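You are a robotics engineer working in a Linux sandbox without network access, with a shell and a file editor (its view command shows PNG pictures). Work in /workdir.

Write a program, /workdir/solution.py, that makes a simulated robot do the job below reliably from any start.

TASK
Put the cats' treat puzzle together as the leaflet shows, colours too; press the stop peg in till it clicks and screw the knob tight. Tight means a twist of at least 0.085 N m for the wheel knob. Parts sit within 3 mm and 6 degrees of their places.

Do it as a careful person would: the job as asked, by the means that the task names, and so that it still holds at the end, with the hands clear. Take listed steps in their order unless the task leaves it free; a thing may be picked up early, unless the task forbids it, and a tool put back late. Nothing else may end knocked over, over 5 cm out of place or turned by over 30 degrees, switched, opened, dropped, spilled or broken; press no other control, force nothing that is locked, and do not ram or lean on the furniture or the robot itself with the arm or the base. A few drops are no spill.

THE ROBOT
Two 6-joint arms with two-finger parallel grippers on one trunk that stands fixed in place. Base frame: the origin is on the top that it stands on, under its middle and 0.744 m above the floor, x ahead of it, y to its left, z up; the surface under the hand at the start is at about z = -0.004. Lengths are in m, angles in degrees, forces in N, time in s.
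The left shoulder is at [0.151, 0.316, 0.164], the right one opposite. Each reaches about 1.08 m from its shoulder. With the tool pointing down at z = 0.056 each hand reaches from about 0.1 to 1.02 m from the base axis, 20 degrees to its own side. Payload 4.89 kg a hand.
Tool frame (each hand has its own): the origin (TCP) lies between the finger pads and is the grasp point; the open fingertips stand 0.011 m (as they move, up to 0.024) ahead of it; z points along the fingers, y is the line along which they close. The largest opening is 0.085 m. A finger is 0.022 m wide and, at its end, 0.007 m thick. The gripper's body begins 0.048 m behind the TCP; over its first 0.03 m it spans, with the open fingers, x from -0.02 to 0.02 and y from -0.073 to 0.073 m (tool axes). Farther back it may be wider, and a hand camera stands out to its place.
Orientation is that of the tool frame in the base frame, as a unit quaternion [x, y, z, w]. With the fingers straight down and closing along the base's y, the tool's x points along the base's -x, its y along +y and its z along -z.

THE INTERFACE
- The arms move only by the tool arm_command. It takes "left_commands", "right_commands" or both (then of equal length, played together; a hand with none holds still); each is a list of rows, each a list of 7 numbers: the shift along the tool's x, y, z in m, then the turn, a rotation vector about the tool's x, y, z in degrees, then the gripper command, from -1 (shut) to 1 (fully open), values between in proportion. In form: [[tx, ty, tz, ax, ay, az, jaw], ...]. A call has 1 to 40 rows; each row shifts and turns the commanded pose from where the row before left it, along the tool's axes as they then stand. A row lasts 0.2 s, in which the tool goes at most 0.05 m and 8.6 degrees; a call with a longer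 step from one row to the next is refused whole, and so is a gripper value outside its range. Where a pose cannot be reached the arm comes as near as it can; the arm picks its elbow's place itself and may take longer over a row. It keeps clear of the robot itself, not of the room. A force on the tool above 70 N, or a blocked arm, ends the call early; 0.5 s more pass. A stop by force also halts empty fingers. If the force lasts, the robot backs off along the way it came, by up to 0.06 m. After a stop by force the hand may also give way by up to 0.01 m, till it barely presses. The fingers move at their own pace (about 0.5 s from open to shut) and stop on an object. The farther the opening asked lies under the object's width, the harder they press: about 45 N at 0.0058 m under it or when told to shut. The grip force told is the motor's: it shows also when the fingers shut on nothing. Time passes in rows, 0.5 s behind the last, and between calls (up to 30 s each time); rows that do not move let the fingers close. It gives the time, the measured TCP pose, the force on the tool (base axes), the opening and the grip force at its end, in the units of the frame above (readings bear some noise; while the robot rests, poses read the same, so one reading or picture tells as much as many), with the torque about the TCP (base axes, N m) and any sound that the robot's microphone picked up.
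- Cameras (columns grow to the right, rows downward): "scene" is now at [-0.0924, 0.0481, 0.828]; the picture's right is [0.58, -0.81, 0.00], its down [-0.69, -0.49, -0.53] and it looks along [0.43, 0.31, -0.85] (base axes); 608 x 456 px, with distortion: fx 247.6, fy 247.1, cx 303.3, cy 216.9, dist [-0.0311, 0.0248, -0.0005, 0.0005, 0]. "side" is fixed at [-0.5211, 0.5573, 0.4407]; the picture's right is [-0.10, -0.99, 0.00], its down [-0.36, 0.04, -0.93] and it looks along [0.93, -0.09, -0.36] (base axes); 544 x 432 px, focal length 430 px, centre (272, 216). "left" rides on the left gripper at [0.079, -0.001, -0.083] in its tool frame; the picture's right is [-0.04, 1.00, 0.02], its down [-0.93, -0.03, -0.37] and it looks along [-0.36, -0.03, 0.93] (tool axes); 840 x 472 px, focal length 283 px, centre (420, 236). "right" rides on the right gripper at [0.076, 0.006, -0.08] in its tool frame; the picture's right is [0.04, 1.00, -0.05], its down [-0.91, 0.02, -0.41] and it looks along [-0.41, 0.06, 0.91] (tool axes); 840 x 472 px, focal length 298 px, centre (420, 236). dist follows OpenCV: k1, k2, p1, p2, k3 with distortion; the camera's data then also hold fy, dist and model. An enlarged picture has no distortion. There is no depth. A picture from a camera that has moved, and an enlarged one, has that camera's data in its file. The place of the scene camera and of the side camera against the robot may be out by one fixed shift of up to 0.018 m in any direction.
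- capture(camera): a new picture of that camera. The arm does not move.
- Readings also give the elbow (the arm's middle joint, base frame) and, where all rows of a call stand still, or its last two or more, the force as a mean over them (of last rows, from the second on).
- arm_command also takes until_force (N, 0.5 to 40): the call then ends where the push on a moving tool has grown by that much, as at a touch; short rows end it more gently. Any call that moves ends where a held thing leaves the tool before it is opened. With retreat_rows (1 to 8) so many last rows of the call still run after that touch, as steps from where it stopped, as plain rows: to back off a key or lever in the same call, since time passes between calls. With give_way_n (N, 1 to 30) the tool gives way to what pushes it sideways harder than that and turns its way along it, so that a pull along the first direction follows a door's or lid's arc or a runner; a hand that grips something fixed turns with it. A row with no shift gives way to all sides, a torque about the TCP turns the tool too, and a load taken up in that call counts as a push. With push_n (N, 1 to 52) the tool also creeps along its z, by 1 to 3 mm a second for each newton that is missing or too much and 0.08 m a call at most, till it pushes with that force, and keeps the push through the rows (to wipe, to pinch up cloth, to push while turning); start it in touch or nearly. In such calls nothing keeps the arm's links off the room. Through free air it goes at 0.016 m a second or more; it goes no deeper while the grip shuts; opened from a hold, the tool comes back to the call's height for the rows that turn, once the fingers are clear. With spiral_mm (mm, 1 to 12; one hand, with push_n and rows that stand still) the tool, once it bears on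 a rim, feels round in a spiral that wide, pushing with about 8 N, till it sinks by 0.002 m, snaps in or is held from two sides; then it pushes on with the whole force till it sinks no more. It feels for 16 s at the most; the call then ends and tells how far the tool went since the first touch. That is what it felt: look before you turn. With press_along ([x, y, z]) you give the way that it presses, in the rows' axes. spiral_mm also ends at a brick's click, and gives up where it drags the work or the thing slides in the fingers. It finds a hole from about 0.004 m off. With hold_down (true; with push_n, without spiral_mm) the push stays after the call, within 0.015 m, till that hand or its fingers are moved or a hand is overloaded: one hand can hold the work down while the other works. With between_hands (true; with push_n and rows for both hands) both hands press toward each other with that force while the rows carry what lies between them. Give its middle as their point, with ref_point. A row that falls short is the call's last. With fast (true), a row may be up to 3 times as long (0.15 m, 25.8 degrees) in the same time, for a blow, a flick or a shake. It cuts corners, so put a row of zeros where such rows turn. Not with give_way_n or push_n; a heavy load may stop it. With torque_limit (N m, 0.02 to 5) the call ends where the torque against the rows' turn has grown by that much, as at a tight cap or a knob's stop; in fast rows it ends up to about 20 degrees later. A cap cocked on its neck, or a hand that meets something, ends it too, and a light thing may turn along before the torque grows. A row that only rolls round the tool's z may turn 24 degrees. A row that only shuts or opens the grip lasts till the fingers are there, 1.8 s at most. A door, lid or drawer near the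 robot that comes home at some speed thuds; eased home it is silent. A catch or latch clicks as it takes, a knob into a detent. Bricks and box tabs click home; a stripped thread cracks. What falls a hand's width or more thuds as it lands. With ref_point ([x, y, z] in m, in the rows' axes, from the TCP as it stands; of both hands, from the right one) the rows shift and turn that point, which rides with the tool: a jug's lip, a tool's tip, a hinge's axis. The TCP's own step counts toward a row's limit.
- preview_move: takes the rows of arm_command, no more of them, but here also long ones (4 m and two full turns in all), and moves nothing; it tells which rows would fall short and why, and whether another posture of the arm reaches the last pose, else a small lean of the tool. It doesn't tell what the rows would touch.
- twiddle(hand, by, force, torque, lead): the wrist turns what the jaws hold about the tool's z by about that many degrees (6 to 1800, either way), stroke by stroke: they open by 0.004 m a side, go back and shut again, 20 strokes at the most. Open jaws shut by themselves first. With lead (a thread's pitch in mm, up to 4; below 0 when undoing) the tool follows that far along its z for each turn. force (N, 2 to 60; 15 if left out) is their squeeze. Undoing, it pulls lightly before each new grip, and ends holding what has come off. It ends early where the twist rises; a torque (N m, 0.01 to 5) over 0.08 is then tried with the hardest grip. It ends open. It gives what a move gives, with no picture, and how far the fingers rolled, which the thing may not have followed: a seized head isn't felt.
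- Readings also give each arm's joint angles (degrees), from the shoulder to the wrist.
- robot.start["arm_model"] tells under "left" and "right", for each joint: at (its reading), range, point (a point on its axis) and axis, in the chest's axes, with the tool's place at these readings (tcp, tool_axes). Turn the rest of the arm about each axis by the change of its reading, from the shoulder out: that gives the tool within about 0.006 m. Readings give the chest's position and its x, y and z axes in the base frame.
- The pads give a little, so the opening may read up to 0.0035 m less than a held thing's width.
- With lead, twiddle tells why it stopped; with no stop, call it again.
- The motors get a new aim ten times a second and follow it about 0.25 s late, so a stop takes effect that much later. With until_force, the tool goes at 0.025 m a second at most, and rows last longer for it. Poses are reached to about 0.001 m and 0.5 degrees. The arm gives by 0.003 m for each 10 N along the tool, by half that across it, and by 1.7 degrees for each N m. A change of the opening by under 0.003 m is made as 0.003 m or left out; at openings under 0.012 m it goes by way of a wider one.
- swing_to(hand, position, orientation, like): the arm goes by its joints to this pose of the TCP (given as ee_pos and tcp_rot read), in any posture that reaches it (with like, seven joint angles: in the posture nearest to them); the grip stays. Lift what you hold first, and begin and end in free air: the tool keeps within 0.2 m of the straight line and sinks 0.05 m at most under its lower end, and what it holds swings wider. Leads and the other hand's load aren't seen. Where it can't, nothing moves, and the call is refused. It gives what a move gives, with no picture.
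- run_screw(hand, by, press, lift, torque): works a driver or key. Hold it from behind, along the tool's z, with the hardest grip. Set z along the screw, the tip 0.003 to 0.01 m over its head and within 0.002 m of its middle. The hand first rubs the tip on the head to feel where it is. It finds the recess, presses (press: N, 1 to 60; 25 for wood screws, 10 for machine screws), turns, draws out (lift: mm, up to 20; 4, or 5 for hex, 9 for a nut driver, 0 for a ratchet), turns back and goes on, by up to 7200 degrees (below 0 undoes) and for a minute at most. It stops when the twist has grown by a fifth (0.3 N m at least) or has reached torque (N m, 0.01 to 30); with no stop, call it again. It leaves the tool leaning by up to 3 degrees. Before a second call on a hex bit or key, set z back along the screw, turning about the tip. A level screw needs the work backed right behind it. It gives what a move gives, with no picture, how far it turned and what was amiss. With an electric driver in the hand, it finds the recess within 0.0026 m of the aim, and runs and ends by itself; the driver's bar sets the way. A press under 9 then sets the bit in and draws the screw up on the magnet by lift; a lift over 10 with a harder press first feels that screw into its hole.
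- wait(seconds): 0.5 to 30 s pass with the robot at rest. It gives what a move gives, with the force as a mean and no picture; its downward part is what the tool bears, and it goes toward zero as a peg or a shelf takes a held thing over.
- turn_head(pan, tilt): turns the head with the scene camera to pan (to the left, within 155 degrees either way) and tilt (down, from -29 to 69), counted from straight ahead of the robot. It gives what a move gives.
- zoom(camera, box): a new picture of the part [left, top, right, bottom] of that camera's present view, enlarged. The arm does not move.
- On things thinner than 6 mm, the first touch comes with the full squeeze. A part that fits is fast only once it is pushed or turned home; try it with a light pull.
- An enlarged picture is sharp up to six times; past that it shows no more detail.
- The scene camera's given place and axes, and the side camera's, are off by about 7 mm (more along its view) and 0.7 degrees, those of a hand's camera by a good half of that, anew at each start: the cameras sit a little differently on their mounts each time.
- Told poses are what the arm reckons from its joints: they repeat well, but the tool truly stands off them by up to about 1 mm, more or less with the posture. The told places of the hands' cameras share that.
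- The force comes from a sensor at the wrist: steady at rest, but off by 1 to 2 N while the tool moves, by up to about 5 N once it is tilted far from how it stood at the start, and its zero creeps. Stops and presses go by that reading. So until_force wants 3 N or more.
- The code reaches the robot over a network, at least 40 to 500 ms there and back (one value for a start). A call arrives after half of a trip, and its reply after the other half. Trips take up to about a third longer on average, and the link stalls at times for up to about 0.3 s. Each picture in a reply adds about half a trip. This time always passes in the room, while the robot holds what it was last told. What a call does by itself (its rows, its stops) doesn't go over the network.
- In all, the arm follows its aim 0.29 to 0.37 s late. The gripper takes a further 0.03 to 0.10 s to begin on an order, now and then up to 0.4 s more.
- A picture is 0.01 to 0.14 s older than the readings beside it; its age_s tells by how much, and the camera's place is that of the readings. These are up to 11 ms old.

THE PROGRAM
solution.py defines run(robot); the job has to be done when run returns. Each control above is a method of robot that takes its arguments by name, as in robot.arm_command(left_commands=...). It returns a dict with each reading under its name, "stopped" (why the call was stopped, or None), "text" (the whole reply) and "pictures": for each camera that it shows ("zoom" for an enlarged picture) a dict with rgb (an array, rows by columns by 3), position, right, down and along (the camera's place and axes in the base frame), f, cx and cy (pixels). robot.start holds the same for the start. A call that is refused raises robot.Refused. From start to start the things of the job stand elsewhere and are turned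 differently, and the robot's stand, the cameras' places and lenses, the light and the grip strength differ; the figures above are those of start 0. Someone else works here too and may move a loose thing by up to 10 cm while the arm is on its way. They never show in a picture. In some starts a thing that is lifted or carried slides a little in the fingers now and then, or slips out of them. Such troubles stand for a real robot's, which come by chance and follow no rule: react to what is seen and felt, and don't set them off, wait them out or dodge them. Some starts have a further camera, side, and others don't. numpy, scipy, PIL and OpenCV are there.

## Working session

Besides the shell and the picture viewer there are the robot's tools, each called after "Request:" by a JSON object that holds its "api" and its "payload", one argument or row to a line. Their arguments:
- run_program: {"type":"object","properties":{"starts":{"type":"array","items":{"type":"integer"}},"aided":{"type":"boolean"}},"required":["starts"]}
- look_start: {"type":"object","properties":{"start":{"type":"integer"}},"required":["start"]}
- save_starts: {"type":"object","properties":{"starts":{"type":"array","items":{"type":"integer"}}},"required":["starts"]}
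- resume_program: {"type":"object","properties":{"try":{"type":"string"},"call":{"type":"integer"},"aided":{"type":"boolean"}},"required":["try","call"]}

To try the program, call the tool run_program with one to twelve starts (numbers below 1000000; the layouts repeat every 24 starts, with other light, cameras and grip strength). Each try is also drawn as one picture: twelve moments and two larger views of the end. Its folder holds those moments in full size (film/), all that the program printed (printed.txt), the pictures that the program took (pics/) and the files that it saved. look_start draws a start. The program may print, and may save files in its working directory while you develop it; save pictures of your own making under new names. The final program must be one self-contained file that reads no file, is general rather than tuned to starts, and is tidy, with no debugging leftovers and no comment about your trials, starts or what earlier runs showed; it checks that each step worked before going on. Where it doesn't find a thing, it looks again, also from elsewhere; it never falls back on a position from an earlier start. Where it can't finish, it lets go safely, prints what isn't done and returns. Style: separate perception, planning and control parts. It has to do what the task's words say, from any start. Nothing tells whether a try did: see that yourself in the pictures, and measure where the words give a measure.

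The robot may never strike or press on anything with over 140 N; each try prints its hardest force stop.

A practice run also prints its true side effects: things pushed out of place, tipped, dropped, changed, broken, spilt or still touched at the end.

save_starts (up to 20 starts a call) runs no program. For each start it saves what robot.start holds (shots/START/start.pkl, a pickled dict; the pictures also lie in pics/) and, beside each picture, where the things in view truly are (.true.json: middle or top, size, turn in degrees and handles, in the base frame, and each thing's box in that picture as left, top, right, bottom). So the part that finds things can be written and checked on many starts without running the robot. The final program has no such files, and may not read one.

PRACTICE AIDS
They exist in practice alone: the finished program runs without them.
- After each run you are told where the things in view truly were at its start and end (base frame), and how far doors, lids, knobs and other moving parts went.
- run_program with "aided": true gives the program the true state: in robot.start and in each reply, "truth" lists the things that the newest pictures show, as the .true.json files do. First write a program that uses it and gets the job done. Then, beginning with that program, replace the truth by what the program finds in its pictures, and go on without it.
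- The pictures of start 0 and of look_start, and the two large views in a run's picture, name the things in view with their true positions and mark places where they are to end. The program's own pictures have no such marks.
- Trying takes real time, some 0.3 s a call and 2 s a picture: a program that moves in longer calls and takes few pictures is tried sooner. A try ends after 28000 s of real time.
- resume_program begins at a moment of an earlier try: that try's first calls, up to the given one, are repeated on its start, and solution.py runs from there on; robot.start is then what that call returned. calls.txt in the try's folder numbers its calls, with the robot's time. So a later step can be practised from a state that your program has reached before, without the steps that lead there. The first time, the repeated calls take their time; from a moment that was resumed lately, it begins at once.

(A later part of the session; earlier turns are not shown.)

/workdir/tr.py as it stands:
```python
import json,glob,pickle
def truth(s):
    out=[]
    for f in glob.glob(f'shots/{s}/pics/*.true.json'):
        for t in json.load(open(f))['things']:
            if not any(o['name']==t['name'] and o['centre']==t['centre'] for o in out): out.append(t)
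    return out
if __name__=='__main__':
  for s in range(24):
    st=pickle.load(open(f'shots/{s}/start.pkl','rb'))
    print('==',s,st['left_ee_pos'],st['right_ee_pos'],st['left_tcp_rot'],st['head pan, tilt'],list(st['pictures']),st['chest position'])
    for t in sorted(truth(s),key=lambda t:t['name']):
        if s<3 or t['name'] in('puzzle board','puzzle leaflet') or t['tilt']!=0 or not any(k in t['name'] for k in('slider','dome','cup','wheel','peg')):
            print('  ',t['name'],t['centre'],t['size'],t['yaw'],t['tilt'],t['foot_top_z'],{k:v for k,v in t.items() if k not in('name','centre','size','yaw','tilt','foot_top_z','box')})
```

```bash
cd /workdir && cat src/60_control.py src/61_camera.py src/63_rig.py src/65_observer.py src/67_fitter.py
```

```text
# ======================================================================================
# Control
# ======================================================================================

class Link:
    """The robot, together with its newest readings."""

    def __init__(self, robot):
        self.robot, self.readings = robot, dict(robot.start)

    def call(self, name, **arguments):
        try:
            reply = getattr(self.robot, name)(**arguments)
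        except self.robot.Refused as refusal:
            raise Setback(f"{name} was refused: {refusal}") from refusal
        self.readings.update(reply)
        return reply


class Arm:
    """Moves one arm and reads its sensors."""

    def __init__(self, link, name):
        self.link, self.name = link, name
        chest = np.array(link.readings["chest position"])
        self.body = Body(Kinematics(link.readings["arm_model"][name], chest))
        self.asked_opening = WIDE_OPEN

    def _reading(self, what):
        return np.array(self.link.readings[f"{self.name}_{what}"], float)

    @property
    def tool(self):
        return pose(self._reading("ee_pos"), Rotation.from_quat(self._reading("tcp_rot")).as_matrix())

    @property
    def angles(self):
        return np.delete(self._reading("joint angles"), 2)

    @property
    def opening(self):
        return float(self._reading("opening"))

    @property
    def force(self):
        return self._reading("force")

    @property
    def torque(self):
        return self._reading("ft_torque")

    def _rows(self, poses):
        jaw = float(np.clip(2 * self.asked_opening / WIDE_OPEN - 1, -1, 1))
        steps = [inverse(a) @ b for a, b in zip([self.tool] + poses, poses)]
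        return [[*step[:3, 3].tolist(), *Rotation.from_matrix(step[:3, :3]).as_rotvec(degrees=True).tolist(), jaw]
                for step in steps]

    def command(self, poses, **guards):
        return self.link.call("arm_command", **{f"{self.name}_commands": self._rows(poses)}, **guards)

    def can_follow(self, poses, then=()):
        """Asks the robot whether it would get along these poses without meeting itself."""
        stride = -(-len(poses) // (40 - len(then)))
        rows = self._rows(poses[::-1][::stride][::-1] + list(then))
        return "fall short" not in self.link.call("preview_move", **{f"{self.name}_commands": rows})["text"]

    def follow(self, poses):
        """Goes along poses through free air."""
        for first in range(0, len(poses), 36):
            stretch = poses[first:first + 36]
            reply = self.command(straight(self.tool, stretch[0], 0.048, 8.4) + stretch[1:])
            distance, angle = gap(self.tool, stretch[-1])
            if reply["stopped"] or distance > 0.008 or angle > 3:
                raise Setback(f"the {self.name} arm stopped short: {reply['stopped']}")

    def settle(self, goal):
        """Goes straight and slowly to a pose close by, and corrects what is left over."""
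        for _ in range(3):
            if self.command(straight(self.tool, goal, 0.005, 2.0), until_force=8)["stopped"]:
                raise Setback(f"the {self.name} hand was stopped: {self.link.readings['stopped']}")
            distance, angle = gap(self.tool, goal)
            if distance < 0.0008 and angle < 0.6:
                return
        if distance > 0.002 or angle > 1.5:
            raise Setback(f"the {self.name} hand does not get to its place")

    def feel(self, goal, force, step=0.001):
        """Creeps toward a pose until it meets a force; tells whether it met one."""
        step = max(step, gap(self.tool, goal)[0] / 39)
        return bool(self.command(straight(self.tool, goal, step, 2.0), until_force=force)["stopped"])

    def set_jaws(self, opening):
        self.asked_opening = opening
        self.command([self.tool] * 2)


def finger_solids(opening):
    """Convex pieces, in the tool frame, that make up what a hand camera sees of its own fingers."""
    tip, half = fingertip(opening), opening / 2
    outlines = [(0.011, [(half, tip), (half + 0.008, tip), (half, tip - 0.038), (half + 0.008, tip - 0.038)]),
                (0.010, [(half + 0.007, tip - 0.004), (half + 0.016, tip - 0.022), (half + 0.017, tip - 0.040),
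                         (half + 0.001, tip - 0.040)]),
                (0.015, [(half + 0.001, tip - 0.038), (half + 0.018, tip - 0.036), (half + 0.033, tip - 0.048),
                         (half + 0.030, tip - 0.060), (half + 0.001, tip - 0.050)]),
                (0.020, [(half + 0.001, tip - 0.041), (half + 0.008, tip - 0.037), (half + 0.015, tip - 0.043),
                         (0.006, -0.078), (0.021, -0.078)]),
                (0.015, [(half + 0.018, tip - 0.046), (half + 0.033, tip - 0.048), (0.072, -0.090),
                         (0.046, -0.090)])]
    return [np.array([(x, side * y, z) for x in (-width, width) for y, z in outline])
            for width, outline in outlines for side in (-1, 1)]


def rod_solids(a, b, radius):
    stops = np.linspace(a, b, int(np.linalg.norm(np.subtract(b, a)) / 0.08) + 2)
    return [np.vstack([p + radius * BALL, q + radius * BALL]) for p, q in zip(stops, stops[1:])]


def camera_frame(picture):
    axes = np.stack([picture["right"], picture["down"], picture["along"]], 1)
    return pose(picture["position"], Rotation.from_matrix(axes).as_matrix())


class HandCamera:
    """Takes pictures with one hand's camera and knows where the robot hides the view."""

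    def __init__(self, arm, other):
        self.arm, self.other = arm, other
        picture = arm.link.call("capture", camera=arm.name)["pictures"][arm.name]
        self.on_tool = inverse(arm.tool) @ camera_frame(picture)
        self.mount, self.calibrated = np.eye(4), False
        self.lens = self._lens(picture)

    @staticmethod
    def _lens(picture):
        return picture["f"], np.array([picture["cx"], picture["cy"]]) - 0.5, picture["rgb"].shape[1::-1]

    def _robot_solids(self, tool, opening):
        body = self.arm.body
        rods = MAST + body.rods(body.kinematics.solve(tool))[:6] + self.other.body.rods(self.other.angles)
        solids = [solid for a, b, radius in rods for solid in rod_solids(a, b, radius)]
        solids += [apply(frame, np.sign(BALL) * half) for frame, half in (body.plate, self.other.body.plate)]
        doubt = (0.001 if self.calibrated else 0.004) * np.vstack([np.eye(3), -np.eye(3)])
        return solids + [apply(tool, (solid[:, None] + doubt).reshape(-1, 3)) for solid in finger_solids(opening)]

    def foresee(self, tool, opening):
        """The view, without its image, that the camera would have at a tool pose."""
        return View(tool @ self.on_tool, self.mount, *self.lens).hiding(self._robot_solids(tool, opening))

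    def look(self, at=None):
        """A new picture; if points are given, one enlarged about them."""
        arm = self.arm
        if at is None:
            picture = arm.link.call("capture", camera=arm.name)["pictures"][arm.name]
        else:
            whole = View(arm.tool @ self.on_tool, self.mount, *self.lens)
            pixels = whole.project(at)
            low = np.clip(pixels.min(0), 0, np.subtract(whole.size, 80))
            high = np.clip(pixels.max(0), low + 80, whole.size)
            picture = arm.link.call("zoom", camera=arm.name, box=np.r_[low, high].astype(int).tolist())
            picture = picture["pictures"]["zoom"]
        view = View(camera_frame(picture), self.mount, *self._lens(picture), np.float32(picture["rgb"]) / 255)
        return view.hiding(self._robot_solids(arm.tool, arm.opening))


class Rig:
    """Both arms and their cameras in the scene; takes the hands from place to place."""

    def __init__(self, robot):
        self.link, self.scene = Link(robot), Scene()
        self.left, self.right = Arm(self.link, "left"), Arm(self.link, "right")
        self.cameras = {arm: HandCamera(arm, self.other(arm)) for arm in (self.left, self.right)}

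    def other(self, arm):
        return self.right if arm is self.left else self.left

    def parking(self, arm):
        space = Space(self.scene, arm.body, self.other(arm).body)
        return space.tucked(45, 0.55) if arm is self.right else space.tucked(5, 0.46)

    def space(self, arm, without=None):
        """The room that an arm has to work in once the other one is parked."""
        other = self.other(arm)
        return Space(self.scene, arm.body, other.body, other.body.kinematics.solve(self.parking(other)), without)

    def way_to(self, arm, goal, then=(), held=None):
        """A free way to goal from which the arm can also go on through further poses, or None."""
        other, scale = self.other(arm), self.scene.scale
        load = held and load_spheres(inverse(arm.tool) @ held.frame, held.shape, scale)
        space = Space(self.scene, arm.body, other.body, other.angles, held)
        ways = space.routes(arm.tool, goal, max(arm.opening, arm.asked_opening), load)
        return next((way for way in itertools.islice(ways, 2 if then else 6) if arm.can_follow(way, then)), None)

    def travel(self, arm, goal, held=None):
        way = self.way_to(arm, goal, held=held)
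        if way is None:
            raise Setback(f"the {arm.name} arm finds no free way")
        arm.follow(way)

    def park(self, arm):
        if gap(arm.tool, self.parking(arm))[0] > 0.01:
            self.travel(arm, self.parking(arm))


STOCK = {(shape, colour): 3 if shape is CUP else 1 for colour, shapes in SHAPES.items() for shape in shapes}


class Observer:
    """Takes the cameras round and keeps the scene up to date."""

    def __init__(self, rig):
        self.rig, self.scene = rig, rig.scene
        self.cells = self.lookouts = self.sights = None

    def get_bearings(self):
        """Finds the board, the leaflet and the table, starting from high over all of them."""
        rig, scene, views = self.rig, self.scene, []
        for arm in (rig.right, rig.left):
            rig.travel(arm, shifted(arm.tool, Z * max(0.01, 0.42 - arm.tool[2, 3])))
            if arm is rig.right:
                rig.park(arm)
        for azimuth, reach in ((5, 0.36), (-30, 0.4), (30, 0.3), (-10, 0.5)):
            views.append([self.look_from(rig.left, rig.space(rig.left).tucked(azimuth, 0.46, reach, roll))
                          for roll in (-110, 0, 110)])
            board = find_board(views[-1], scene.table, np.array([0.93, 1.0, 1.07]) * MM)
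            leaflet = board and find_leaflet(views[-1], np.r_[board[0][:2, 3], scene.table])
            if leaflet:
                (scene.board, scene.scale), (scene.leaflet, scene.leaflet_width) = board, leaflet
                scene.edges = find_table_edges(views[-1], scene)
                if self.calibrate(rig.left, views[-1:]):
                    break
        else:
            raise Setback("the board and the leaflet were not found")
        leaflet = find_leaflet(views[-1], np.r_[scene.board[:2, 3], scene.table]) or leaflet
        scene.leaflet, scene.leaflet_width = leaflet
        scene.edges = find_table_edges(views[-1], scene)

    def look_from(self, arm, tool, at=None):
        arm.asked_opening = WIDE_OPEN
        self.rig.travel(arm, tool)
        return self.rig.cameras[arm].look(at)

    def calibrate(self, arm, earlier=()):
        """Finds how a hand's camera sits; the first time, the board's size and height as well."""
        scene, camera = self.scene, self.rig.cameras[arm]
        groups = [[self.look_from(arm, tool) for tool in group]
                  for group in calibration_poses(self.rig.space(arm), scene)]
        groups = [[self.past_parts(view) for view in group] for group in groups + list(earlier)]
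        board, scale, agreement = calibrate(groups, scene.board, scene.scale, keep_scale=not earlier)
        camera.calibrated = np.percentile(agreement, 25) > 0.5
        if camera.calibrated and earlier:
            scene.board, scene.scale, scene.table = board, scale, board[2, 3] - BOARD_SIZE[2] * scale
        elif not camera.calibrated:
            camera.mount[:] = np.eye(4)
        return camera.calibrated

    def read_leaflet(self):
        """The colours of the sliders and the domes, as two readings from different places agree on."""
        frame, scale = leaflet_plan(self.scene)
        corners, readings = apply(frame, BOARD_SLAB * [1.4, 1.6, 0] * scale), []
        for tool in reading_poses(self.rig.space(self.rig.left), self.scene):
            with suppress(Setback):
                reading = read_colours(self.look_from(self.rig.left, tool, corners), self.scene)
                if reading in readings:
                    return reading
                readings += [reading] if reading else []
        if len(readings) != 1:
            raise Setback("the leaflet could not be read")
        return readings[0]

    def past_parts(self, view):
        return view.hiding([solid for part in self.scene.parts for solid in part.solids(self.scene.scale)], 3)

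    def track_board(self, arm):
        """Measures the loose board anew from where the hand is; tells how far it has moved."""
        scene, view = self.scene, self.rig.cameras[arm].look()
        board = fit_board(self.past_parts(view), scene.board, scene.scale, (0.006, 0.003, 0.001), level=True)
        if board_agreement(self.past_parts(view), board, scene.scale) < 0.45:
            found = find_board([view], scene.table, [scene.scale])
            if not found:
                raise Setback("the board is not where it was")
            board = fit_board(view, shifted(found[0], Z * (scene.board - found[0])[2, 3]), scene.scale, level=True)
        motion, moved = board @ inverse(scene.board), gap(board, scene.board)[0]
        for part in scene.parts:
            part.frame = motion @ part.frame if part.fitted else part.frame
        scene.board = board
        return moved

    def close_up(self, arm, part, radius):
        scale = self.scene.scale
        reach = max(part.shape.radius, part.shape.height / 2) * scale + radius + 0.006
        return unobstructed(self.rig.cameras[arm].look(part.middle(scale) + BALL * reach), part, self.scene)

    def inspect(self, arm, part, radius=0.012):
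        """Measures a part anew about where it was; tells whether it is there."""
        scale = self.scene.scale
        guesses = turned_guesses(part, scale, part.shape.period)
        found = identify(self.close_up(arm, part, radius), [guesses], scale, radius)
        if found:
            flipped = part.shape.period == 180 and gap(found.frame, part.frame)[1] > 90
            part.frame = found.frame @ upright(0 * Z, 180 * flipped)
        return found is not None

    def missing(self):
        counts = Counter((part.shape, part.colour) for part in self.scene.parts)
        return [kind for kind, count in STOCK.items() if counts[kind] < count]

    def scan(self, arm):
        """Adds to the scene the missing parts that the camera shows from where it is."""
        scene, view = self.scene, self.rig.cameras[arm].look()
        for colour in SHAPES:
            for spot in spot_parts(view, scene, [kind for kind in self.missing() if kind[1] == colour])[:4]:
                guesses = [turned_guesses(replace(spot, shape=shape), scene.scale, shape.period)
                           for shape in SHAPES[colour] if (shape, colour) in self.missing()]
                part = guesses and identify(self.close_up(arm, spot, 0.02), guesses, scene.scale, 0.012)
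                if part and all(np.linalg.norm(part.position - known.position) > 0.018 for known in scene.parts):
                    scene.parts.append(part)

    def _chart(self):
        """Works out how well each lookout shows each cell of the table."""
        rig, scene, ticks = self.rig, self.scene, np.arange(-0.9, 0.9, 0.025)
        cells = np.array([(x, y, 0.015) for x in ticks for y in ticks]) + [*scene.board[:2, 3], scene.table]
        self.cells, self.lookouts, sights = cells[scene.from_edge(cells) > 0], lookouts(rig.space(rig.left)), []
        for tool in self.lookouts:
            view = rig.cameras[rig.left].foresee(tool, WIDE_OPEN).hiding([leaflet_solid(scene)])
            shown = view.shows(view.project(self.cells[:, None] + ring(0.02, 0, count=4))).all(1)
            offset = view.position - self.cells
            sights.append(shown * np.clip(3 * unit(offset)[:, 2] - 1.5, 0, 1))
        self.sights = np.array(sights)

    def search(self, about, spread, enough, looks):
        """Looks from one lookout after the other, the likeliest first, until enough() holds."""
        if self.sights is None:
            self._chart()
        arm, untried = self.rig.left, np.ones(len(self.lookouts))
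        chance = 1 / (1 + (np.linalg.norm((self.cells - about)[:, :2], axis=1) / spread) ** 4)
        for _ in range(looks):
            if enough():
                return
            self.rig.park(self.rig.right)
            best = (self.sights @ chance * untried).argmax()
            untried[best], arm.asked_opening = 0, WIDE_OPEN
            with suppress(Setback):
                self.rig.travel(arm, self.lookouts[best])
                self.scan(arm)
                chance *= 1 - 0.85 * self.sights[best]


PEG_PUSHES = (20, 35, 45, 52)    # N
THREAD_PITCH = 1.0               # mm
KNOB_TORQUE = 0.13               # N m; the job asks for 0.085 at least


@dataclass
class Hold:
    """A part in a hand."""
    arm: Arm
    part: Part
    in_tool: np.ndarray
    yaw: float       # how it is to be turned against its landing


class Fitter:
    """Takes, carries, sets down and fastens parts."""

    def __init__(self, rig, observer):
        self.rig, self.observer, self.scene = rig, observer, rig.scene
        self.arm, self.hold = rig.left, None

    def width(self, part):
        return part.shape.grip_width * self.scene.scale

    def lose(self, part, why):
        self.scene.parts.remove(part)
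        raise Setback(f"the {part.name} {why}")

    def approach(self, plans, opening, without):
        """Brings a hand to its stand-off from the first tool pose in plans(space) that it can get to."""
        rig = self.rig
        for arm in (rig.left, rig.right):
            for tool, plan in plans(rig.space(arm, without)):
                rig.park(rig.other(arm))
                self.arm = arm
                if not rig.cameras[arm].calibrated:
                    self.observer.calibrate(arm)
                arm.asked_opening = opening
                way = rig.way_to(arm, tool @ STAND_OFF, [tool])
                if way:
                    arm.follow(way)
                    return plan
        return None

    def reach(self, tool):
        self.arm.follow(straight(self.arm.tool, tool @ pose(-0.035 * Z), 0.02))
        self.arm.settle(tool)

    def withdraw(self):
        self.arm.follow(straight(self.arm.tool, self.arm.tool @ STAND_OFF, 0.015))

    def take(self, part, landings, keyed=True, tilts=TILTS):
        """Takes a part so that it can be set down on one of the landings; tells whether there is such a grip."""
        scale, width = self.scene.scale, self.width(part)
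        transfer = self.approach(lambda space: ((part.frame @ plan.grip, plan) for landing in landings
                                                for plan in transfers(space, scale, part, landing, keyed, tilts)),
                                 width + PLAY[0], part)
        if transfer is None:
            return False
        arm, planned = self.arm, part.frame
        for radius, move in ((0.012, self.reach), (0.004, arm.settle)):
            if not self.observer.inspect(arm, part, radius):
                self.lose(part, "is not where it was")
            distance, angle = gap(part.frame, planned)
            if distance > 0.005 or angle > 5:
                raise Setback(f"the {part.name} has moved")
            move(part.frame @ transfer.grip)
        arm.set_jaws(width - 0.008)
        if not self.grips(part):
            raise Setback(f"the fingers did not shut on the {part.name}")
        in_tool = inverse(arm.tool) @ part.frame
        self.hold = Hold(arm, part, shifted(in_tool, -Y * in_tool[1, 3]), transfer.yaw)
        part.fitted, part.sunk = False, 0.0
        arm.follow([shifted(arm.tool, Z * LIFT)])
        return True

    def grips(self, part):
        return -0.0045 < self.arm.opening - self.width(part) < 0.0025

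    def held(self):
        """The held part, where it is now."""
        part = self.hold.part
        part.frame = self.arm.tool @ self.hold.in_tool
        if self.arm.opening < self.arm.asked_opening + 0.002:
            self.hold = None
            self.lose(part, "slipped out of the fingers")
        return part

    def tool_for(self, landing):
        return landing @ upright(0 * Z, self.hold.yaw) @ inverse(self.hold.in_tool)

    def check_hold(self):
        """Measures how the part sits in the fingers; tells whether that is still as it was taken."""
        part, tool = self.held(), self.arm.tool
        seen, firm = fit_in_hand(self.observer.close_up(self.arm, part, 0.012), part, self.scene.scale, tool)
        self.hold.in_tool = inverse(tool) @ seen.frame
        return firm and self.grips(self.held())

    def lower(self, goal, force=4.0):
        """Lets the held part down to a tool pose, yielding to the side; tells how far it stays above."""
        arm = self.arm
        for _ in range(3):
            height = arm.tool[2, 3]
            if not arm.feel(shifted(goal, -Z * MM), force) or arm.tool[2, 3] < goal[2, 3] + 0.0015:
                break
            if arm.tool[2, 3] > height - 0.0003:
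                force += 3
        return arm.tool[2, 3] - goal[2, 3]

    def release(self):
        part, self.hold = self.held(), None
        self.arm.set_jaws(self.arm.opening + PLAY[1])
        self.withdraw()
        return part

    def insert(self, step):
        """Carries the held part to the board and sets it into its place."""
        arm, scene = self.arm, self.scene
        depth = (scene.on_board(step.place, step.mouth) - step.landing(scene))[2, 3]
        for _ in range(3):
            self.rig.travel(arm, shifted(self.tool_for(step.landing(scene)), Z * (depth + HOVER)), self.held())
            if not self.check_hold():
                raise Setback(f"the {step.name} slid in the fingers")
            if self.observer.track_board(arm) < 0.005:
                break
        goal = self.tool_for(step.landing(scene))
        arm.settle(shifted(goal, Z * (depth + 0.003)))
        short = self.lower(shifted(goal, Z * THREAD_LENGTH * scene.scale) if step.shape is KNOB else goal)
        if short > (0.004 if step.shape is PEG else 0.002):
            raise Setback(f"the {step.name} does not go in")
        part = self.release()
        part.frame, part.fitted = step.landing(scene), True
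        part.sunk = depth / scene.scale if step.shape in (PEG, CUP, DOME) else 0.0

    def set_aside(self):
        """Stands the held part on a bare spot of the table where the left hand can take it from above."""
        arm, hold, scene, rig = self.arm, self.hold, self.scene, self.rig
        space, later, tries = rig.space(arm, hold.part), rig.space(rig.left, hold.part), 0
        grips = np.array([grip_on(hold.part.shape, scene.scale, spin, 0) for spin in SPINS[::3]])
        for place in spare_places(scene, hold.part, arm.tool[:3, 3]):
            if (merit(later, pose(place) @ grips, self.width(hold.part) + PLAY[0]) > 0).mean() < 0.7:
                continue
            tools = [upright(place, spin) @ inverse(hold.in_tool) for spin in SPINS]
            merits = merit(space, tools, arm.opening + PLAY[1]) - [gap(tool, arm.tool)[1] / 200 for tool in tools]
            goal = tools[merits.argmax()]
            way = merits.max() > -1 and rig.way_to(arm, shifted(goal, Z * 0.05), [goal], self.held())
            if way:
                arm.follow(way)
                self.check_hold()
                tries += 1
                if is_bare(self.observer.past_parts(rig.cameras[arm].look()), place) or tries > 5:
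                    goal = levelled(self.held().frame, place) @ inverse(hold.in_tool)
                    arm.settle(shifted(goal, Z * 0.02))
                    arm.feel(shifted(goal, -Z * 0.006), 3.0)
                    part = self.release()
                    part.frame = levelled(part.frame, place)
                    if not self.observer.inspect(arm, part, 0.016):
                        self.lose(part, "did not stay where it was put")
                    return
        raise Setback(f"there is no room to put the {hold.part.name} down")

    def slide_home(self, step):
        """Pushes a slider along the track with the jaws loosely round its knob."""
        scene, part, width = self.scene, step.part, self.width(step.part)
        grip = self.approach(lambda space: ((part.frame @ grip, grip)
                                            for grip in cages(space, scene.scale, part.frame, step.seat(scene))),
                             width + PLAY[1], part)
        if grip is None:
            raise Setback(f"the {part.name} cannot be reached")
        arm = self.arm
        self.observer.track_board(arm)
        if not self.observer.inspect(arm, part):
            self.lose(part, "is not in the track")
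        offset = inverse(step.seat(scene)) @ part.frame
        if abs(offset[1, 3]) > 0.0025 or abs(yaw_of(offset)) > 5:
            part.fitted = False
            raise Setback(f"the {part.name} is not in line with the track")
        start = step.seat(scene) @ pose(X * offset[0, 3])
        self.reach(start @ grip)
        arm.set_jaws(width + 0.004)
        slack = pose(-X * np.sign(offset[0, 3]) * (arm.opening - width) / 2)
        blocked = any(arm.feel(stop @ slack @ grip, 4.0, 0.0025) for stop in straight(start, step.seat(scene), 0.05))
        part.frame = arm.tool @ inverse(slack @ grip) if blocked else step.seat(scene)
        arm.settle(part.frame @ grip)
        arm.set_jaws(width + PLAY[1])
        self.withdraw()
        if blocked:
            raise Setback(f"the {part.name} sticks in the track")

    def press_home(self, step):
        """Presses on the peg with shut fingers until it clicks."""
        scene, part, head = self.scene, step.part, Z * PEG.height * self.scene.scale
        on_seat = self.approach(lambda space: ((tool, inverse(step.seat(scene)) @ tool)
                                               for tool in presses(space, apply(step.seat(scene), head))), 0.0, part)
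        if on_seat is None:
            raise Setback("the stop peg cannot be reached")
        arm, clicked = self.arm, False
        arm.set_jaws(0.0)
        self.observer.track_board(arm)
        home = step.seat(scene) @ on_seat
        arm.follow(straight(arm.tool, shifted(home, Z * 0.022), 0.015))
        arm.settle(shifted(home, Z * 0.016))
        if not arm.feel(shifted(home, -Z * 0.004), 3.0):
            self.lose(part, "is not in its hole")
        for push in PEG_PUSHES:
            reply = arm.command([arm.tool] * 8, push_n=push, press_along=(-arm.tool[2, :3]).tolist())
            clicked = "heard" in reply["text"]
            if clicked:
                break
        arm.follow(straight(arm.tool, shifted(arm.tool, Z * 0.003 + Z * arm.force[2] * 0.0003), 0.005))
        arm.feel(shifted(home, -Z * 0.004), 3.0)
        proud = arm.tool[2, 3] - home[2, 3]
        self.withdraw()
        if proud > (0.003 if clicked else 0.0015):
            raise Setback("the stop peg does not click home")
        part.frame, part.sunk = step.seat(scene), PEG_DEPTH

    def screw_tight(self, step):
        """Turns the knob down its thread until the twist is reached."""
        scene, part, width = self.scene, step.part, self.width(step.part)
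        transfer = self.approach(lambda space: ((part.frame @ plan.grip, plan) for plan in
                                                transfers(space, scene.scale, part, step.seat(scene), tilts=(0,))),
                                 width + PLAY[1], part)
        if transfer is None:
            raise Setback("the knob cannot be reached")
```

```bash
cd /workdir && cat dev.py aid.py x_mech.py x_test.py mont.py; ls runs; ls runs/011_start1 | head -30
```

```text
import glob,pickle,json,sys
for _f in sorted(glob.glob('/workdir/src/*.py')): exec(compile(open(_f).read(),_f,'exec'))
exec(open('/workdir/aid.py').read())
from tr import truth
np.set_printoptions(precision=3,suppress=True,linewidth=160)
def start(s): return pickle.load(open(f'/workdir/shots/{s}/start.pkl','rb'))
import ut,os
from mont import mont
class FakeLink:
    def __init__(s,st): s.readings=dict(st);s.pic=None
    def call(s,name,camera=None,box=None): return {'pictures':{camera:s.pic,'zoom':s.pic}}
def dataset(d):
    """views of an x_data run: returns (true scene, camera, [(tag, view, readings)])"""
    meta=pickle.load(open(d+'/meta.pkl','rb'))
    files=[f[:-4] for f in sorted(glob.glob(d+'/pics/*.png')) if '000_' not in os.path.basename(f)]
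    link=FakeLink(start(0));L=Arm(link,'left');R=Arm(link,'right');out=[];things={}
    for (tag,rd),f in zip(meta,files):
        if tag=='skip': continue
        link.readings.update(rd);link.pic=ut.load(f)
        for t in rd['truth']: things[t['name'],tuple(t['centre'])]=t
        if tag=='first': cam=HandCamera(L,R)
        out.append((tag,cam.look(),rd))
    for t in truth(int(d.split('start')[-1])%24):
        if t['name']=='puzzle leaflet' and not any(k[0]==t['name'] for k in things): things[t['name'],0]=t
    return true_scene(list(things.values())),cam,out
def bgr(v,mask=True):
    im=(v.image[:,:,::-1]*255).astype(np.uint8).copy()
    if mask: cv2.drawContours(im,cv2.findContours((~v.clear).astype(np.uint8),cv2.RETR_LIST,cv2.CHAIN_APPROX_NONE)[0],-1,(255,0,255))
    return im
def calset(d):
    sc,cam,V=dataset(d)
    m,b,s=pickle.load(open(d+'/cal.pkl','rb'));cam.mount[:]=m
    return sc,cam,V,b,s
def draw(im,v,p,s,col=(255,255,255)):
    e=outline(v,p,s)
    for q in e.pixels: cv2.circle(im,tuple(np.clip(q*8,-9999,99999).astype(int).tolist()),7,col,-1,cv2.LINE_AA,3)
def true_scene(things):
    sc=Scene()
    b=[t for t in things if t['name']=='puzzle board'][0]
    sc.scale=(b['size'][0]+b['size'][1])/490; sc.table=b['foot_top_z'][0]
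    sc.board=upright([*b['centre'][:2],sc.table+BOARD_SIZE[2]*sc.scale],b['yaw'])
    for t in things:
        n=t['name']
        if n=='puzzle leaflet':
            sc.leaflet=upright([*t['centre'][:2],sc.table],t['yaw'])@pose([0,-t['size'][1]/2,0]); sc.leaflet_width=t['size'][0]
        sh={'slider':SLIDER,'cup':CUP,'dome':DOME,'peg':PEG,'wheel':WHEEL,'knob':KNOB}.get(n.split()[-1])
        if sh:
            col={CUP:'steel',PEG:'black',KNOB:'black',WHEEL:'green'}.get(sh,n.split()[0])
            sc.parts.append(Part(sh,col,upright([*t['centre'][:2],t['foot_top_z'][0]],t['yaw'])))
    return sc
import pickle
def run(robot):
    np.set_printoptions(precision=2,suppress=True,linewidth=160)
    rig=Rig(robot);link=rig.link;L,Rr=rig.left,rig.right;cam=rig.cameras[L]
    meta=[]
    def note(tag,**kw): meta.append((tag,{**{k:v for k,v in link.readings.items() if k not in('pictures','text')},**kw}))
    note('first');note('skip')
    def shot(tag,at=None,**kw): v=cam.look(at);note(tag,**kw);return v
    things={}
    def upd():
        for t in link.readings['truth']: things[t['name'],tuple(t['centre'])]=t
        rig.scene=true_scene(list(things.values()))
    link.readings['truth']=robot.start['truth'];upd()
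    def tru(p):
        c=[t for t in link.readings['truth'] if t['name'].endswith(p.shape.name.split()[-1])]
        if not c: return None
        t=min(c,key=lambda t:np.linalg.norm(t['centre']-p.middle(sc.scale)))
        return 'err %s yaw %.1f tilt %s/%.1f sc %.2f'%((p.middle(sc.scale)-t['centre'])/MM,wrap(yaw_of(p.frame)-t['yaw'],p.shape.period or 360),t['tilt'],lean_of(p.frame),p.score)
    def say(tag): print('   ',tag,'stop:',link.readings['stopped'],'F',L.force,'T',L.torque,'open %.1f'%(L.opening/MM),'grip',link.readings['left_grip_force'],[l for l in link.readings['text'].split('\n') if 'sound' in l.lower() or 'heard' in l.lower()])
    try:
        rig.travel(Rr,shifted(Rr.tool,Z*(0.42-Rr.tool[2,3])));rig.park(Rr)
        rig.travel(L,shifted(L.tool,Z*(0.42-L.tool[2,3])))
        over=[];roll=[];cal=[]
        for r in(-110,0,110):
            rig.travel(L,rig.space(L).tucked(5,0.46,0.36,r));over.append(shot('over'));upd()
        sp=rig.space(L);kin=sp.kinematics;sc=rig.scene
        for h,off in itertools.product((0.15,0.2,0.25),((0,0),(0,30),(30,40),(0,60),(60,60),(0,90),(60,100))):
            q=kin.solve(pose(sc.on_board(off)[:3,3]+Z*h,downward(0)))
            if np.isnan(q).any(): continue
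            Q=np.repeat(q,4,0);Q[:,5]=(135,45,-45,-135);P=kin.skeleton(Q)[1]
            if sp.room(P,.085).min()>.012:
                for T in P: rig.travel(L,T);roll.append(shot('roll'))
                break
        for y,tilt,d in((0,35,.13),(180,35,.13),(90,0,.09)):
            A=downward(yaw_of(sc.board)+y,tilt);T=pose(sc.on_board((0,20))[:3,3]-A[:,2]*d,A)
            if sp.room([T],.085)[0]>.012: rig.travel(L,T);cal.append([shot('cal')])
        sc.board,sc.scale,ag=calibrate([roll,over]+cal,sc.board,sc.scale);cam.calibrated=True;s=sc.scale
        sc.table=sc.board[2,3]-26*s
        pickle.dump((cam.mount,sc.board,s),open('cal.pkl','wb'))
        for st in assembly_steps(('red','blue','yellow'),('red','blue','yellow')):
            p=[p for p in sc.parts if p.name==st.name and not p.fitted][0];w=p.shape.grip_width*s
            p.frame[2,3]=sc.table
            print(st.name,'t',link.readings['time_s'])
            L.asked_opening=w+PLAY[0]
            for T in transfers(rig.space(L,p),s,p,st.landing(sc)):
                g=p.frame@T.grip;way=rig.way_to(L,g@STAND_OFF,[g])
                if way: break
                print('  veto',T.tilt,link.readings['text'][:200])
            L.follow(way)
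            zoom=lambda p:p.middle(s)+BALL*(p.shape.radius*s+.02)
            v=shot('part '+p.name,zoom(p))
            f=fit_part(v,match_outline(v,[p],s,.012),s,ON_A_FLAT);print('  tilt',T.tilt,'look',tru(f));p.frame=f.frame
            g=p.frame@T.grip
            L.follow(straight(L.tool,g@pose(-.03*Z),.02));L.settle(g)
            L.set_jaws(w-.007);say('shut w=%.1f'%(w/MM))
            held=inverse(L.tool)@p.frame;held[1,3]=0
            L.follow([shifted(L.tool,Z*.008)]);p.frame=L.tool@held
            land=lambda:st.landing(sc)@upright((0,0,0),T.yaw)
            depth=(st.mouth-st.height)*s
            rig.travel(L,shifted(land()@inverse(held),Z*(HOVER+depth)),p);p.frame=L.tool@held
            v=shot('held '+p.name,zoom(p),frame=p.frame)
            f=fit_part(v,p,s,np.array([3,.5,3,.5,6,3 if p.shape.period else .05]),L.tool@pose(Z*.018),(.004,.002,.001,.0007))
            print('  held exp',tru(p),'| fit',tru(f),'d',(inverse(L.tool)@f.frame-held)[:3,3]/MM)
            held=inverse(L.tool)@f.frame;p.frame=f.frame
            v=shot('hover '+p.name).hiding([so for q in sc.parts for so in q.solids(s)])
            b=fit_board(v,sc.board,s);print('  board',(b-sc.board)[:3,3]/MM,'%.2f'%(yaw_of(b)-yaw_of(sc.board)),'%.2f'%board_agreement(v,b,s));sc.board=b
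            goal=land()@inverse(held)
            L.settle(shifted(goal,Z*(depth+.003)));say('over')
            for k in range(3):
                hit=L.feel(shifted(goal,-Z*.0008+Z*(.0075 if p.shape is PEG else 0)),4);say('down %s'%((L.tool-goal)[:3,3]/MM))
                if not hit or L.tool[2,3]-goal[2,3]<.0012 or p.shape is KNOB: break
            if p.shape is KNOB and T.tilt==0:
                for k in range(4):
                    r=link.call('twiddle',hand='left',by=1800,force=15,torque=0.11,lead=1.0);print(r['text'],(L.tool-goal)[:3,3]/MM,list(r))
                    if r['stopped']: break
            L.set_jaws(w+PLAY[1]);p.frame=land()
            L.follow(straight(L.tool,L.tool@STAND_OFF,.02))
            def check(tag):
                v=shot(tag+' '+p.name,zoom(p),frame=p.frame)
                f=fit_part(v,match_outline(v,[p],s,.005),s,ON_A_FLAT);print('  ',tag,tru(f),'off',(inverse(p.frame)@f.frame)[:3,3]/MM);return f
            if p.shape is SLIDER:
                p.frame=st.landing(sc);f=check('entry')
                G=plan_push(rig.space(L,p),s,p.frame,st.seat(sc))
                rig.travel(L,p.frame@G@STAND_OFF);L.follow(straight(L.tool,p.frame@G@pose(-.03*Z),.02));L.settle(p.frame@G)
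                L.set_jaws(w+.004);lead=pose(-X*(L.opening-w)/2)
                for q in straight(p.frame,st.seat(sc),.05):
                    L.feel(q@lead@G,4,.003);say('push %s'%((inverse(q@lead)@L.tool-G)[:3,3]/MM))
                p.frame=st.seat(sc);L.set_jaws(w+PLAY[1]);L.follow(straight(L.tool,L.tool@STAND_OFF,.02))
            if p.shape is PEG:
                check('loose')
                P=plan_press(rig.space(L,p),sc.on_board(PEG_HOLE,18)[:3,3]);L.asked_opening=0
                rig.travel(L,shifted(P,Z*.035));L.set_jaws(0);L.settle(shifted(P,Z*.014))
                for F in(5,10,10,10,10,10):
                    L.feel(shifted(P,-Z*.02),F);say('press %s'%((L.tool-P)[:3,3]/MM));print(link.readings['text'][-200:] if 'lick' in link.readings['text'] else '')
                L.follow(straight(L.tool,P@STAND_OFF,.02))
            p.frame=check('set').frame;p.fitted=True
        rig.park(L);shot('end')
    except Setback as e: print(e,link.readings['text'])
    pickle.dump(meta,open('meta.pkl','wb'))
def run(robot):
    np.set_printoptions(precision=2,suppress=True,linewidth=160)
    print([k for k in robot.start if 'left' not in k and 'right' not in k])
    robot.start.setdefault('arm_model',ARM)
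    rig=Rig(robot);link=rig.link;L=rig.left;rig.scene.table=-.005
    def say(tag):
        r=link.readings
        print(tag,'F',L.force,'T',L.torque,'z %.1f'%(L.tool[2,3]/MM),'yaw %.1f'%yaw_of(L.tool),[l[:90] for l in r['text'].split('\n') if not l.startswith(('left','right','chest','head','time'))])
    P=pose([.375,.368,.0518+fingertip(0)],downward(-42));L.asked_opening=0
    rig.travel(L,shifted(P,Z*.05));L.settle(shifted(P,Z*.003))
    L.feel(shifted(P,-Z*.02),4);say('touch')
    for F in(15,25,30,35,40,45,50):
        L.command([L.tool]*8,push_n=F);say('push %d'%F)
        print([(t['centre'],t['tilt']) for t in link.call('capture',camera='left')['truth'] if 'peg' in t['name']],link.readings.get('heard'))
        if L.tool[2,3]<.066: break
    L.command(straight(L.tool,shifted(P,Z*.06),.02))
    K=pose([.419,.268,.0701],downward(0));L.asked_opening=.044
    rig.travel(L,shifted(K,Z*.05));L.settle(K)
    for tq in(.09,.13,.17,.22,.3,.4,.6,1.0):
        r=link.call('twiddle',hand='left',by=40,force=15,torque=tq,lead=1.0);say('tq %.2f'%tq)
        print([(t['centre'],t['yaw']) for t in link.call('capture',camera='left')['truth'] if t['name'] in('puzzle board','wheel knob','treat wheel')])
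import sys,cv2,numpy as np,os
def mont(files,cols,out='pics/m.png',crop=None,scale=1,rot=False):
    ims=[]
    for f in files:
        im=cv2.imread(f) if isinstance(f,str) else f
        if rot: im=im[::-1,::-1].copy()
        if crop: im=im[:,crop[0]:crop[1]].copy()
        if scale!=1: im=cv2.resize(im,None,fx=scale,fy=scale,interpolation=cv2.INTER_AREA if scale<1 else cv2.INTER_CUBIC)
        if isinstance(f,str): cv2.putText(im,os.path.basename(f)[:-4],(3,14),0,.5,(0,255,255),1)
        ims.append(im)
    H=max(i.shape[0] for i in ims);W=max(i.shape[1] for i in ims)
    ims=[cv2.copyMakeBorder(i,0,H-i.shape[0],0,W-i.shape[1],0) for i in ims]
    while len(ims)%cols: ims.append(np.zeros_like(ims[0]))
    cv2.imwrite(out,np.vstack([np.hstack(ims[i:i+cols]) for i in range(0,len(ims),cols)]))
003_start10
004_start10
006_start10
007_start10
008_start10
009_start0
009_start10
009_start12
009_start2
009_start5
009_start7
010_start0
011_start1
011_start2
012_start1
013_start1
cal.pkl
calls.txt
film
film.png
meta.pkl
pics
printed.txt
solution.py
```

View /workdir/runs/011_start1/film.png

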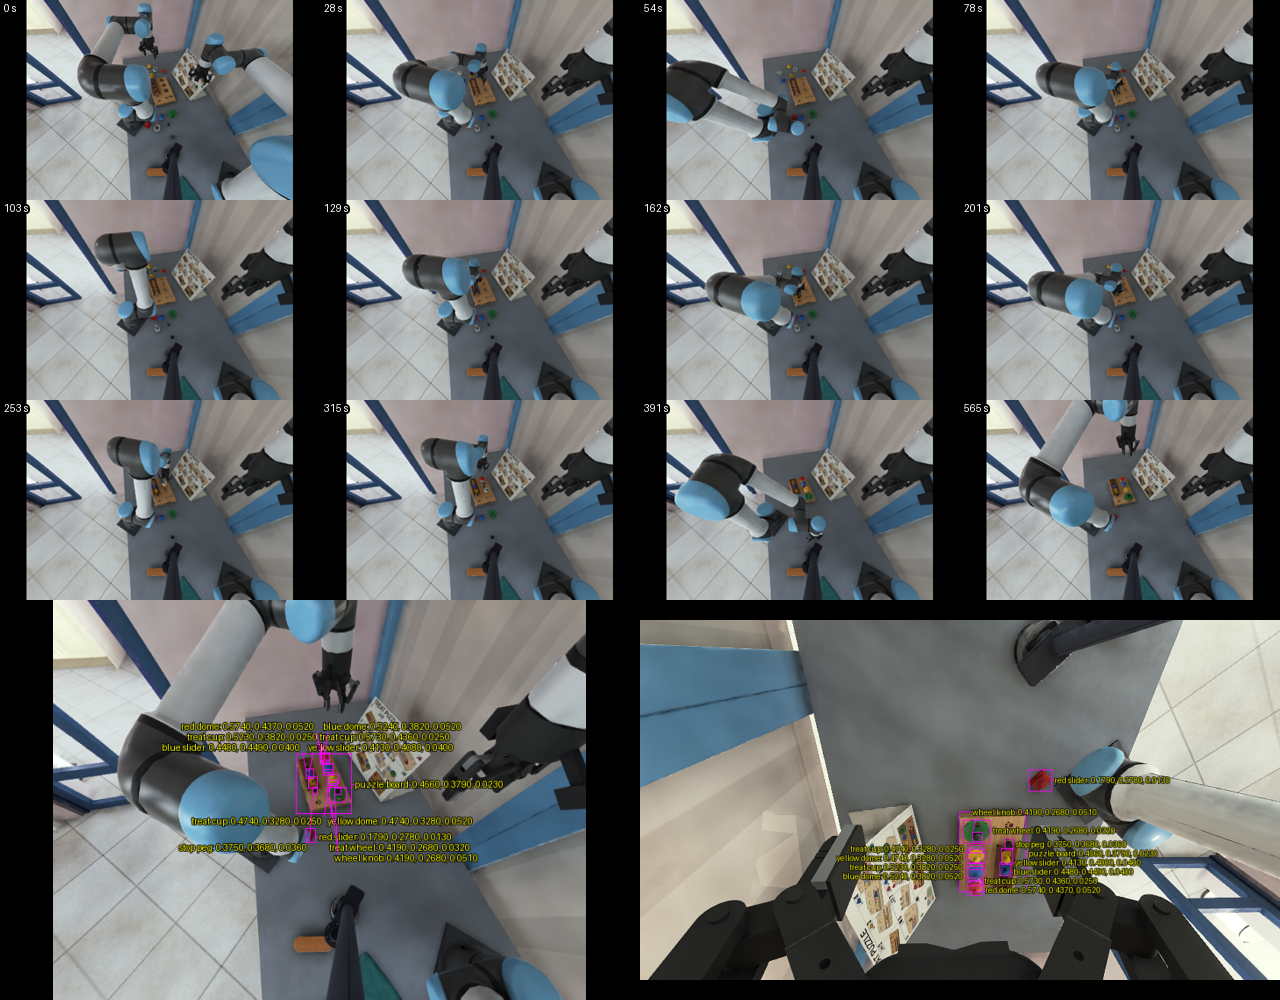

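```bash
cd /workdir && cat runs/011_start1/printed.txt | tail -90 | cut -c1-260; cat runs/013_start1/printed.txt | cut -c1-300
```

```text
   set err [ 0.94 -0.24 -0.15] yaw 0.6 tilt 0/0.0 sc 0.97 off [-1.77  0.51  0.58]
green wheel t 361.1
  tilt 0 look err [ 0.17 -0.36  0.52] yaw 0.6 tilt 0/0.0 sc 0.79
    shut w=25.2 stop: None F [-0.8  0.   0.1] T [ 0.01 -0.08  0.  ] open 24.8 grip 17.7 []
  held exp err [-0.31  0.05 -0.07] yaw 0.3 tilt 0/0.2 sc 1.00 | fit err [-0.29  0.06 -0.2 ] yaw 1.2 tilt 0/0.2 sc 0.83 d [-0.05  0.01  0.12]
  board [-0.07  0.15 -0.01] 0.01 0.76
    over stop: None F [-1.1 -0.5 -0.1] T [ 0.08 -0.13  0.03] open 24.8 grip 18.1 []
    down [ 0.27  0.41 -0.53] stop: stopped in row 33 (left hand): the force on the tool changed by as much as was asked; the commanded pose now lies on the row's line, as far along as the tool got F [-0.2  0.1  0.8] T [-0.08 -0.02  0.01] open 24.8 grip 18.3 []
   set err [-0.3  -0.25 -0.41] yaw 0.3 tilt 0/0.0 sc 0.83 off [-0.54 -0.04 -0.24]
black knob t 385.6
  tilt 0 look err [ 0.16 -0.27 -0.04] yaw -1.3 tilt 0/0.0 sc 1.00
    shut w=28.4 stop: None F [-0.9 -0.1  0.3] T [ 0.03 -0.13  0.  ] open 28.4 grip 17.0 []
  held exp err [0.41 0.27 0.97] yaw -1.4 tilt 0/0.3 sc 1.00 | fit err [0.5  0.21 0.97] yaw -1.4 tilt 0/0.5 sc 0.97 d [-0.12 -0.06 -0.01]
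  board [ 0.05 -0.28  0.04] -0.07 0.95
    over stop: None F [ 0.1  0.  -0.3] T [-0.01  0.01 -0.01] open 28.4 grip 18.1 []
    down [-0.23  0.46  6.09] stop: stopped in row 8 (left hand): the force on the tool changed by as much as was asked; the commanded pose now lies on the row's line, as far along as the tool got F [-1.5  0.  -0.1] T [ 0.05 -0.02  0.  ] open 28.4 grip 18.0 []
time_s: 471.9
left_ee_pos: [0.4205, 0.2675, 0.0733]
left_tcp_rot: [0.979, 0.204, 0.001, 0.003]
left_force: [-0.6, 0.0, 0.4]
left_mean force: [-0.63, -0.14, -0.04]
left_ft_torque: [-0.01, -0.06, 0.0]
left_opening: 0.042
left_grip_force: 0.1
left_joint angles: [2.7, -1.9, 0.0, 136.2, 134.6, 89.8, -153.8]
left_elbow: [0.0461, 0.4138, 0.5891]
right_ee_pos: [0.2198, -0.0712, 0.5504]
right_tcp_rot: [-0.382, 0.924, 0.0, 0.001]
right_force: [0.0, 0.2, -0.5]
right_mean force: [0.03, 0.43, -0.39]
right_ft_torque: [-0.02, -0.01, -0.01]
right_opening: 0.0853
right_grip_force: 0.1
right_joint angles: [45.0, -9.8, 0.0, 67.6, 57.9, 90.0, 0.1]
right_elbow: [0.0041, -0.4659, 0.5831]
chest position: [-0.0002, -0.0, 0.1639]
chest axes: [[1.0, 0.0, 0.0], [0.0, 1.0, 0.0], [0.0, 0.0, 1.0]]
head pan, tilt: [31.7, 58.5]
fingers rolled: 1060.0
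strokes: 7 [-1.53  0.26  4.59] ['stopped', 'text', 'time_s', 'left_ee_pos', 'left_tcp_rot', 'left_force', 'left_mean force', 'left_ft_torque', 'left_opening', 'left_grip_force', 'left_joint angles', 'left_elbow', 'right_ee_pos', 'right_tcp_rot', 'right_force',
time_s: 534.8
left_ee_pos: [0.4201, 0.2683, 0.0704]
left_tcp_rot: [0.978, 0.21, -0.002, 0.001]
left_force: [-0.7, -0.4, -0.3]
left_mean force: [-0.68, -0.34, -0.19]
left_ft_torque: [0.04, -0.09, 0.01]
left_opening: 0.042
left_grip_force: 0.0
left_joint angles: [2.7, -1.5, 0.0, 136.2, 134.6, 89.8, -153.1]
left_elbow: [0.0489, 0.414, 0.589]
right_ee_pos: [0.2198, -0.0712, 0.5504]
right_tcp_rot: [-0.382, 0.924, 0.0, 0.001]
right_force: [0.0, 0.6, -0.5]
right_mean force: [0.08, 0.35, -0.53]
right_ft_torque: [-0.06, -0.01, -0.01]
right_opening: 0.0853
right_grip_force: 0.0
right_joint angles: [45.0, -9.8, 0.0, 67.6, 57.9, 90.0, 0.1]
right_elbow: [0.0041, -0.4659, 0.5831]
chest position: [-0.0002, -0.0, 0.1639]
chest axes: [[1.0, 0.0, 0.0], [0.0, 1.0, 0.0], [0.0, 0.0, 1.0]]
head pan, tilt: [31.7, 58.5]
fingers rolled: 900.0
strokes: 6 [-1.93  1.06  1.69] ['stopped', 'text', 'time_s', 'left_ee_pos', 'left_tcp_rot', 'left_force', 'left_mean force', 'left_ft_torque', 'left_opening', 'left_grip_force', 'left_joint angles', 'left_elbow', 'right_ee_pos', 'right_tcp_rot', 'right_force',
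time_s: 558.2
left_ee_pos: [0.419, 0.2688, 0.0701]
left_tcp_rot: [0.584, 0.812, -0.002, -0.003]
left_force: [-0.7, -0.1, 0.1]
left_mean force: [-0.66, -0.01, 0.3]
left_ft_torque: [0.01, -0.05, 0.0]
left_opening: 0.0428
left_grip_force: 0.0
left_joint angles: [2.7, -1.5, 0.0, 136.2, 134.4, 90.0, -68.7]
left_elbow: [0.0489, 0.414, 0.589]
right_ee_pos: [0.2198, -0.0712, 0.5503]
right_tcp_rot: [-0.382, 0.924, 0.0, 0.001]
right_force: [-0.1, 0.3, -0.4]
right_mean force: [0.07, 0.38, -0.51]
right_ft_torque: [-0.03, -0.03, -0.01]
right_opening: 0.0853
right_grip_force: 0.1
right_joint angles: [45.0, -9.8, 0.0, 67.6, 57.9, 90.0, 0.1]
right_elbow: [0.0041, -0.4659, 0.5831]
chest position: [-0.0002, -0.0, 0.1639]
chest axes: [[1.0, 0.0, 0.0], [0.0, 1.0, 0.0], [0.0, 0.0, 1.0]]
head pan, tilt: [31.7, 58.5]
fingers rolled: 84.0
strokes: 3
stopped: the twist at the wrist rose to the torque asked for [-3.03  1.56  1.39] ['stopped', 'text', 'time_s', 'left_ee_pos', 'left_tcp_rot', 'left_force', 'left_mean force', 'left_ft_torque', 'left_opening', 'left_grip_force', 'left_joint angles', 'left_elbow
   set err [ 0.2   0.29 -0.06] yaw -122.8 tilt 0/0.0 sc 0.98 off [-3.3  -0.3   0.17]
['stopped', 'text', 'time_s', 'chest position', 'chest axes', 'head pan, tilt', 'taken', 'truth', 'pictures', 'arm_model']
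touch F [-0.5  0.4  2.1] T [-0.04 -0.12  0.  ] z 76.3 yaw 137.9 ['stopped in row 7 (left hand): the force on the tool changed by as much as was asked; the c']
push 15 F [ 1.9  4.1 15.2] T [ 0.03 -0.1   0.01] z 75.4 yaw 137.9 []
[([0.376, 0.369, 0.034], 24)] None
push 25 F [-4.7 -4.7 20. ] T [-0.13  0.16  0.02] z 70.6 yaw 137.9 []
[([0.375, 0.368, 0.03], 11)] None
push 30 F [-6.  -7.6 31.5] T [-0.27  0.21  0.05] z 70.3 yaw 137.9 []
[([0.375, 0.368, 0.03], 10)] None
push 35 F [-7.  -8.4 34.7] T [-0.25  0.21  0.05] z 70.2 yaw 138.1 []
[([0.375, 0.368, 0.03], 10)] None
push 40 F [-8.2 -8.6 40.1] T [-0.28  0.24  0.05] z 70.0 yaw 138.1 []
[([0.375, 0.367, 0.03], 10)] None
push 45 F [-9.3 -9.1 43.4] T [-0.25  0.23  0.04] z 69.8 yaw 138.1 []
[([0.375, 0.367, 0.03], 10)] None
push 50 F [-10.   -9.7  48.8] T [-0.23  0.32  0.08] z 69.6 yaw 138.1 []
[([0.375, 0.367, 0.03], 10)] None
tq 0.09 F [-0.8  0.6  0.4] T [-0.11 -0.09  0.01] z 69.9 yaw 173.8 ['fingers rolled: 5.0', 'strokes: 2', 'stopped: the twist at the wrist rose to the torque asked for']
[([0.456, 0.379, 0.023], -132.0), ([0.419, 0.269, 0.032], -134.0), ([0.419, 0.268, 0.051], 99.0)]
tq 0.13 F [-0.8 -0.2  0.4] T [ 0.02 -0.07  0.01] z 70.0 yaw 162.8 ['fingers rolled: 5.0', 'strokes: 2', 'stopped: the twist at the wrist rose to the torque asked for']
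[([0.456, 0.379, 0.023], -133.0), ([0.419, 0.269, 0.032], -134.0), ([0.418, 0.268, 0.051], 99.0)]
tq 0.17 F [-0.3 -0.2  0.6] T [ 0.02 -0.02  0.02] z 70.2 yaw 151.8 ['fingers rolled: 6.0', 'strokes: 2', 'stopped: the twist at the wrist rose to the torque asked for']
[([0.456, 0.379, 0.023], -133.0), ([0.418, 0.269, 0.032], -134.0), ([0.418, 0.269, 0.051], 99.0)]
tq 0.22 F [-0.3 -0.5 -0.1] T [ 0.07 -0.02  0.  ] z 70.4 yaw 136.4 ['fingers rolled: 12.0', 'strokes: 2', 'stopped: the twist at the wrist rose to the torque asked for']
[([0.455, 0.379, 0.023], -133.0), ([0.418, 0.269, 0.032], -134.0), ([0.417, 0.269, 0.051], 98.0)]
tq 0.30 F [-0.2  0.3  1.1] T [-0.06  0.01  0.02] z 70.7 yaw 126.3 ['fingers rolled: 5.0', 'strokes: 2', 'stopped: the twist at the wrist rose to the torque asked for']
[([0.455, 0.379, 0.023], -133.0), ([0.417, 0.269, 0.032], -134.0), ([0.417, 0.269, 0.051], 99.0)]
tq 0.40 F [-0.7 -0.1 -0.3] T [-0.01 -0.06  0.  ] z 70.8 yaw 105.8 ['fingers rolled: 7.0', 'strokes: 2', 'stopped: the twist at the wrist rose to the torque asked for']
[([0.455, 0.379, 0.023], -133.0), ([0.417, 0.269, 0.032], -135.0), ([0.417, 0.269, 0.051], 99.0)]
tq 0.60 F [-0.7  0.4  0.6] T [-0.08 -0.06  0.01] z 70.8 yaw 65.7 ['fingers rolled: 40.0', 'strokes: 1']
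[([0.455, 0.379, 0.023], -133.0), ([0.417, 0.269, 0.032], -135.0), ([0.416, 0.269, 0.051], 95.0)]
tq 1.00 F [-1.1  0.3  0.8] T [-0.09 -0.12  0.01] z 70.8 yaw 25.4 ['fingers rolled: 40.0', 'strokes: 1']
[([0.455, 0.379, 0.023], -133.0), ([0.417, 0.269, 0.032], -135.0), ([0.416, 0.269, 0.051], 95.0)]
```

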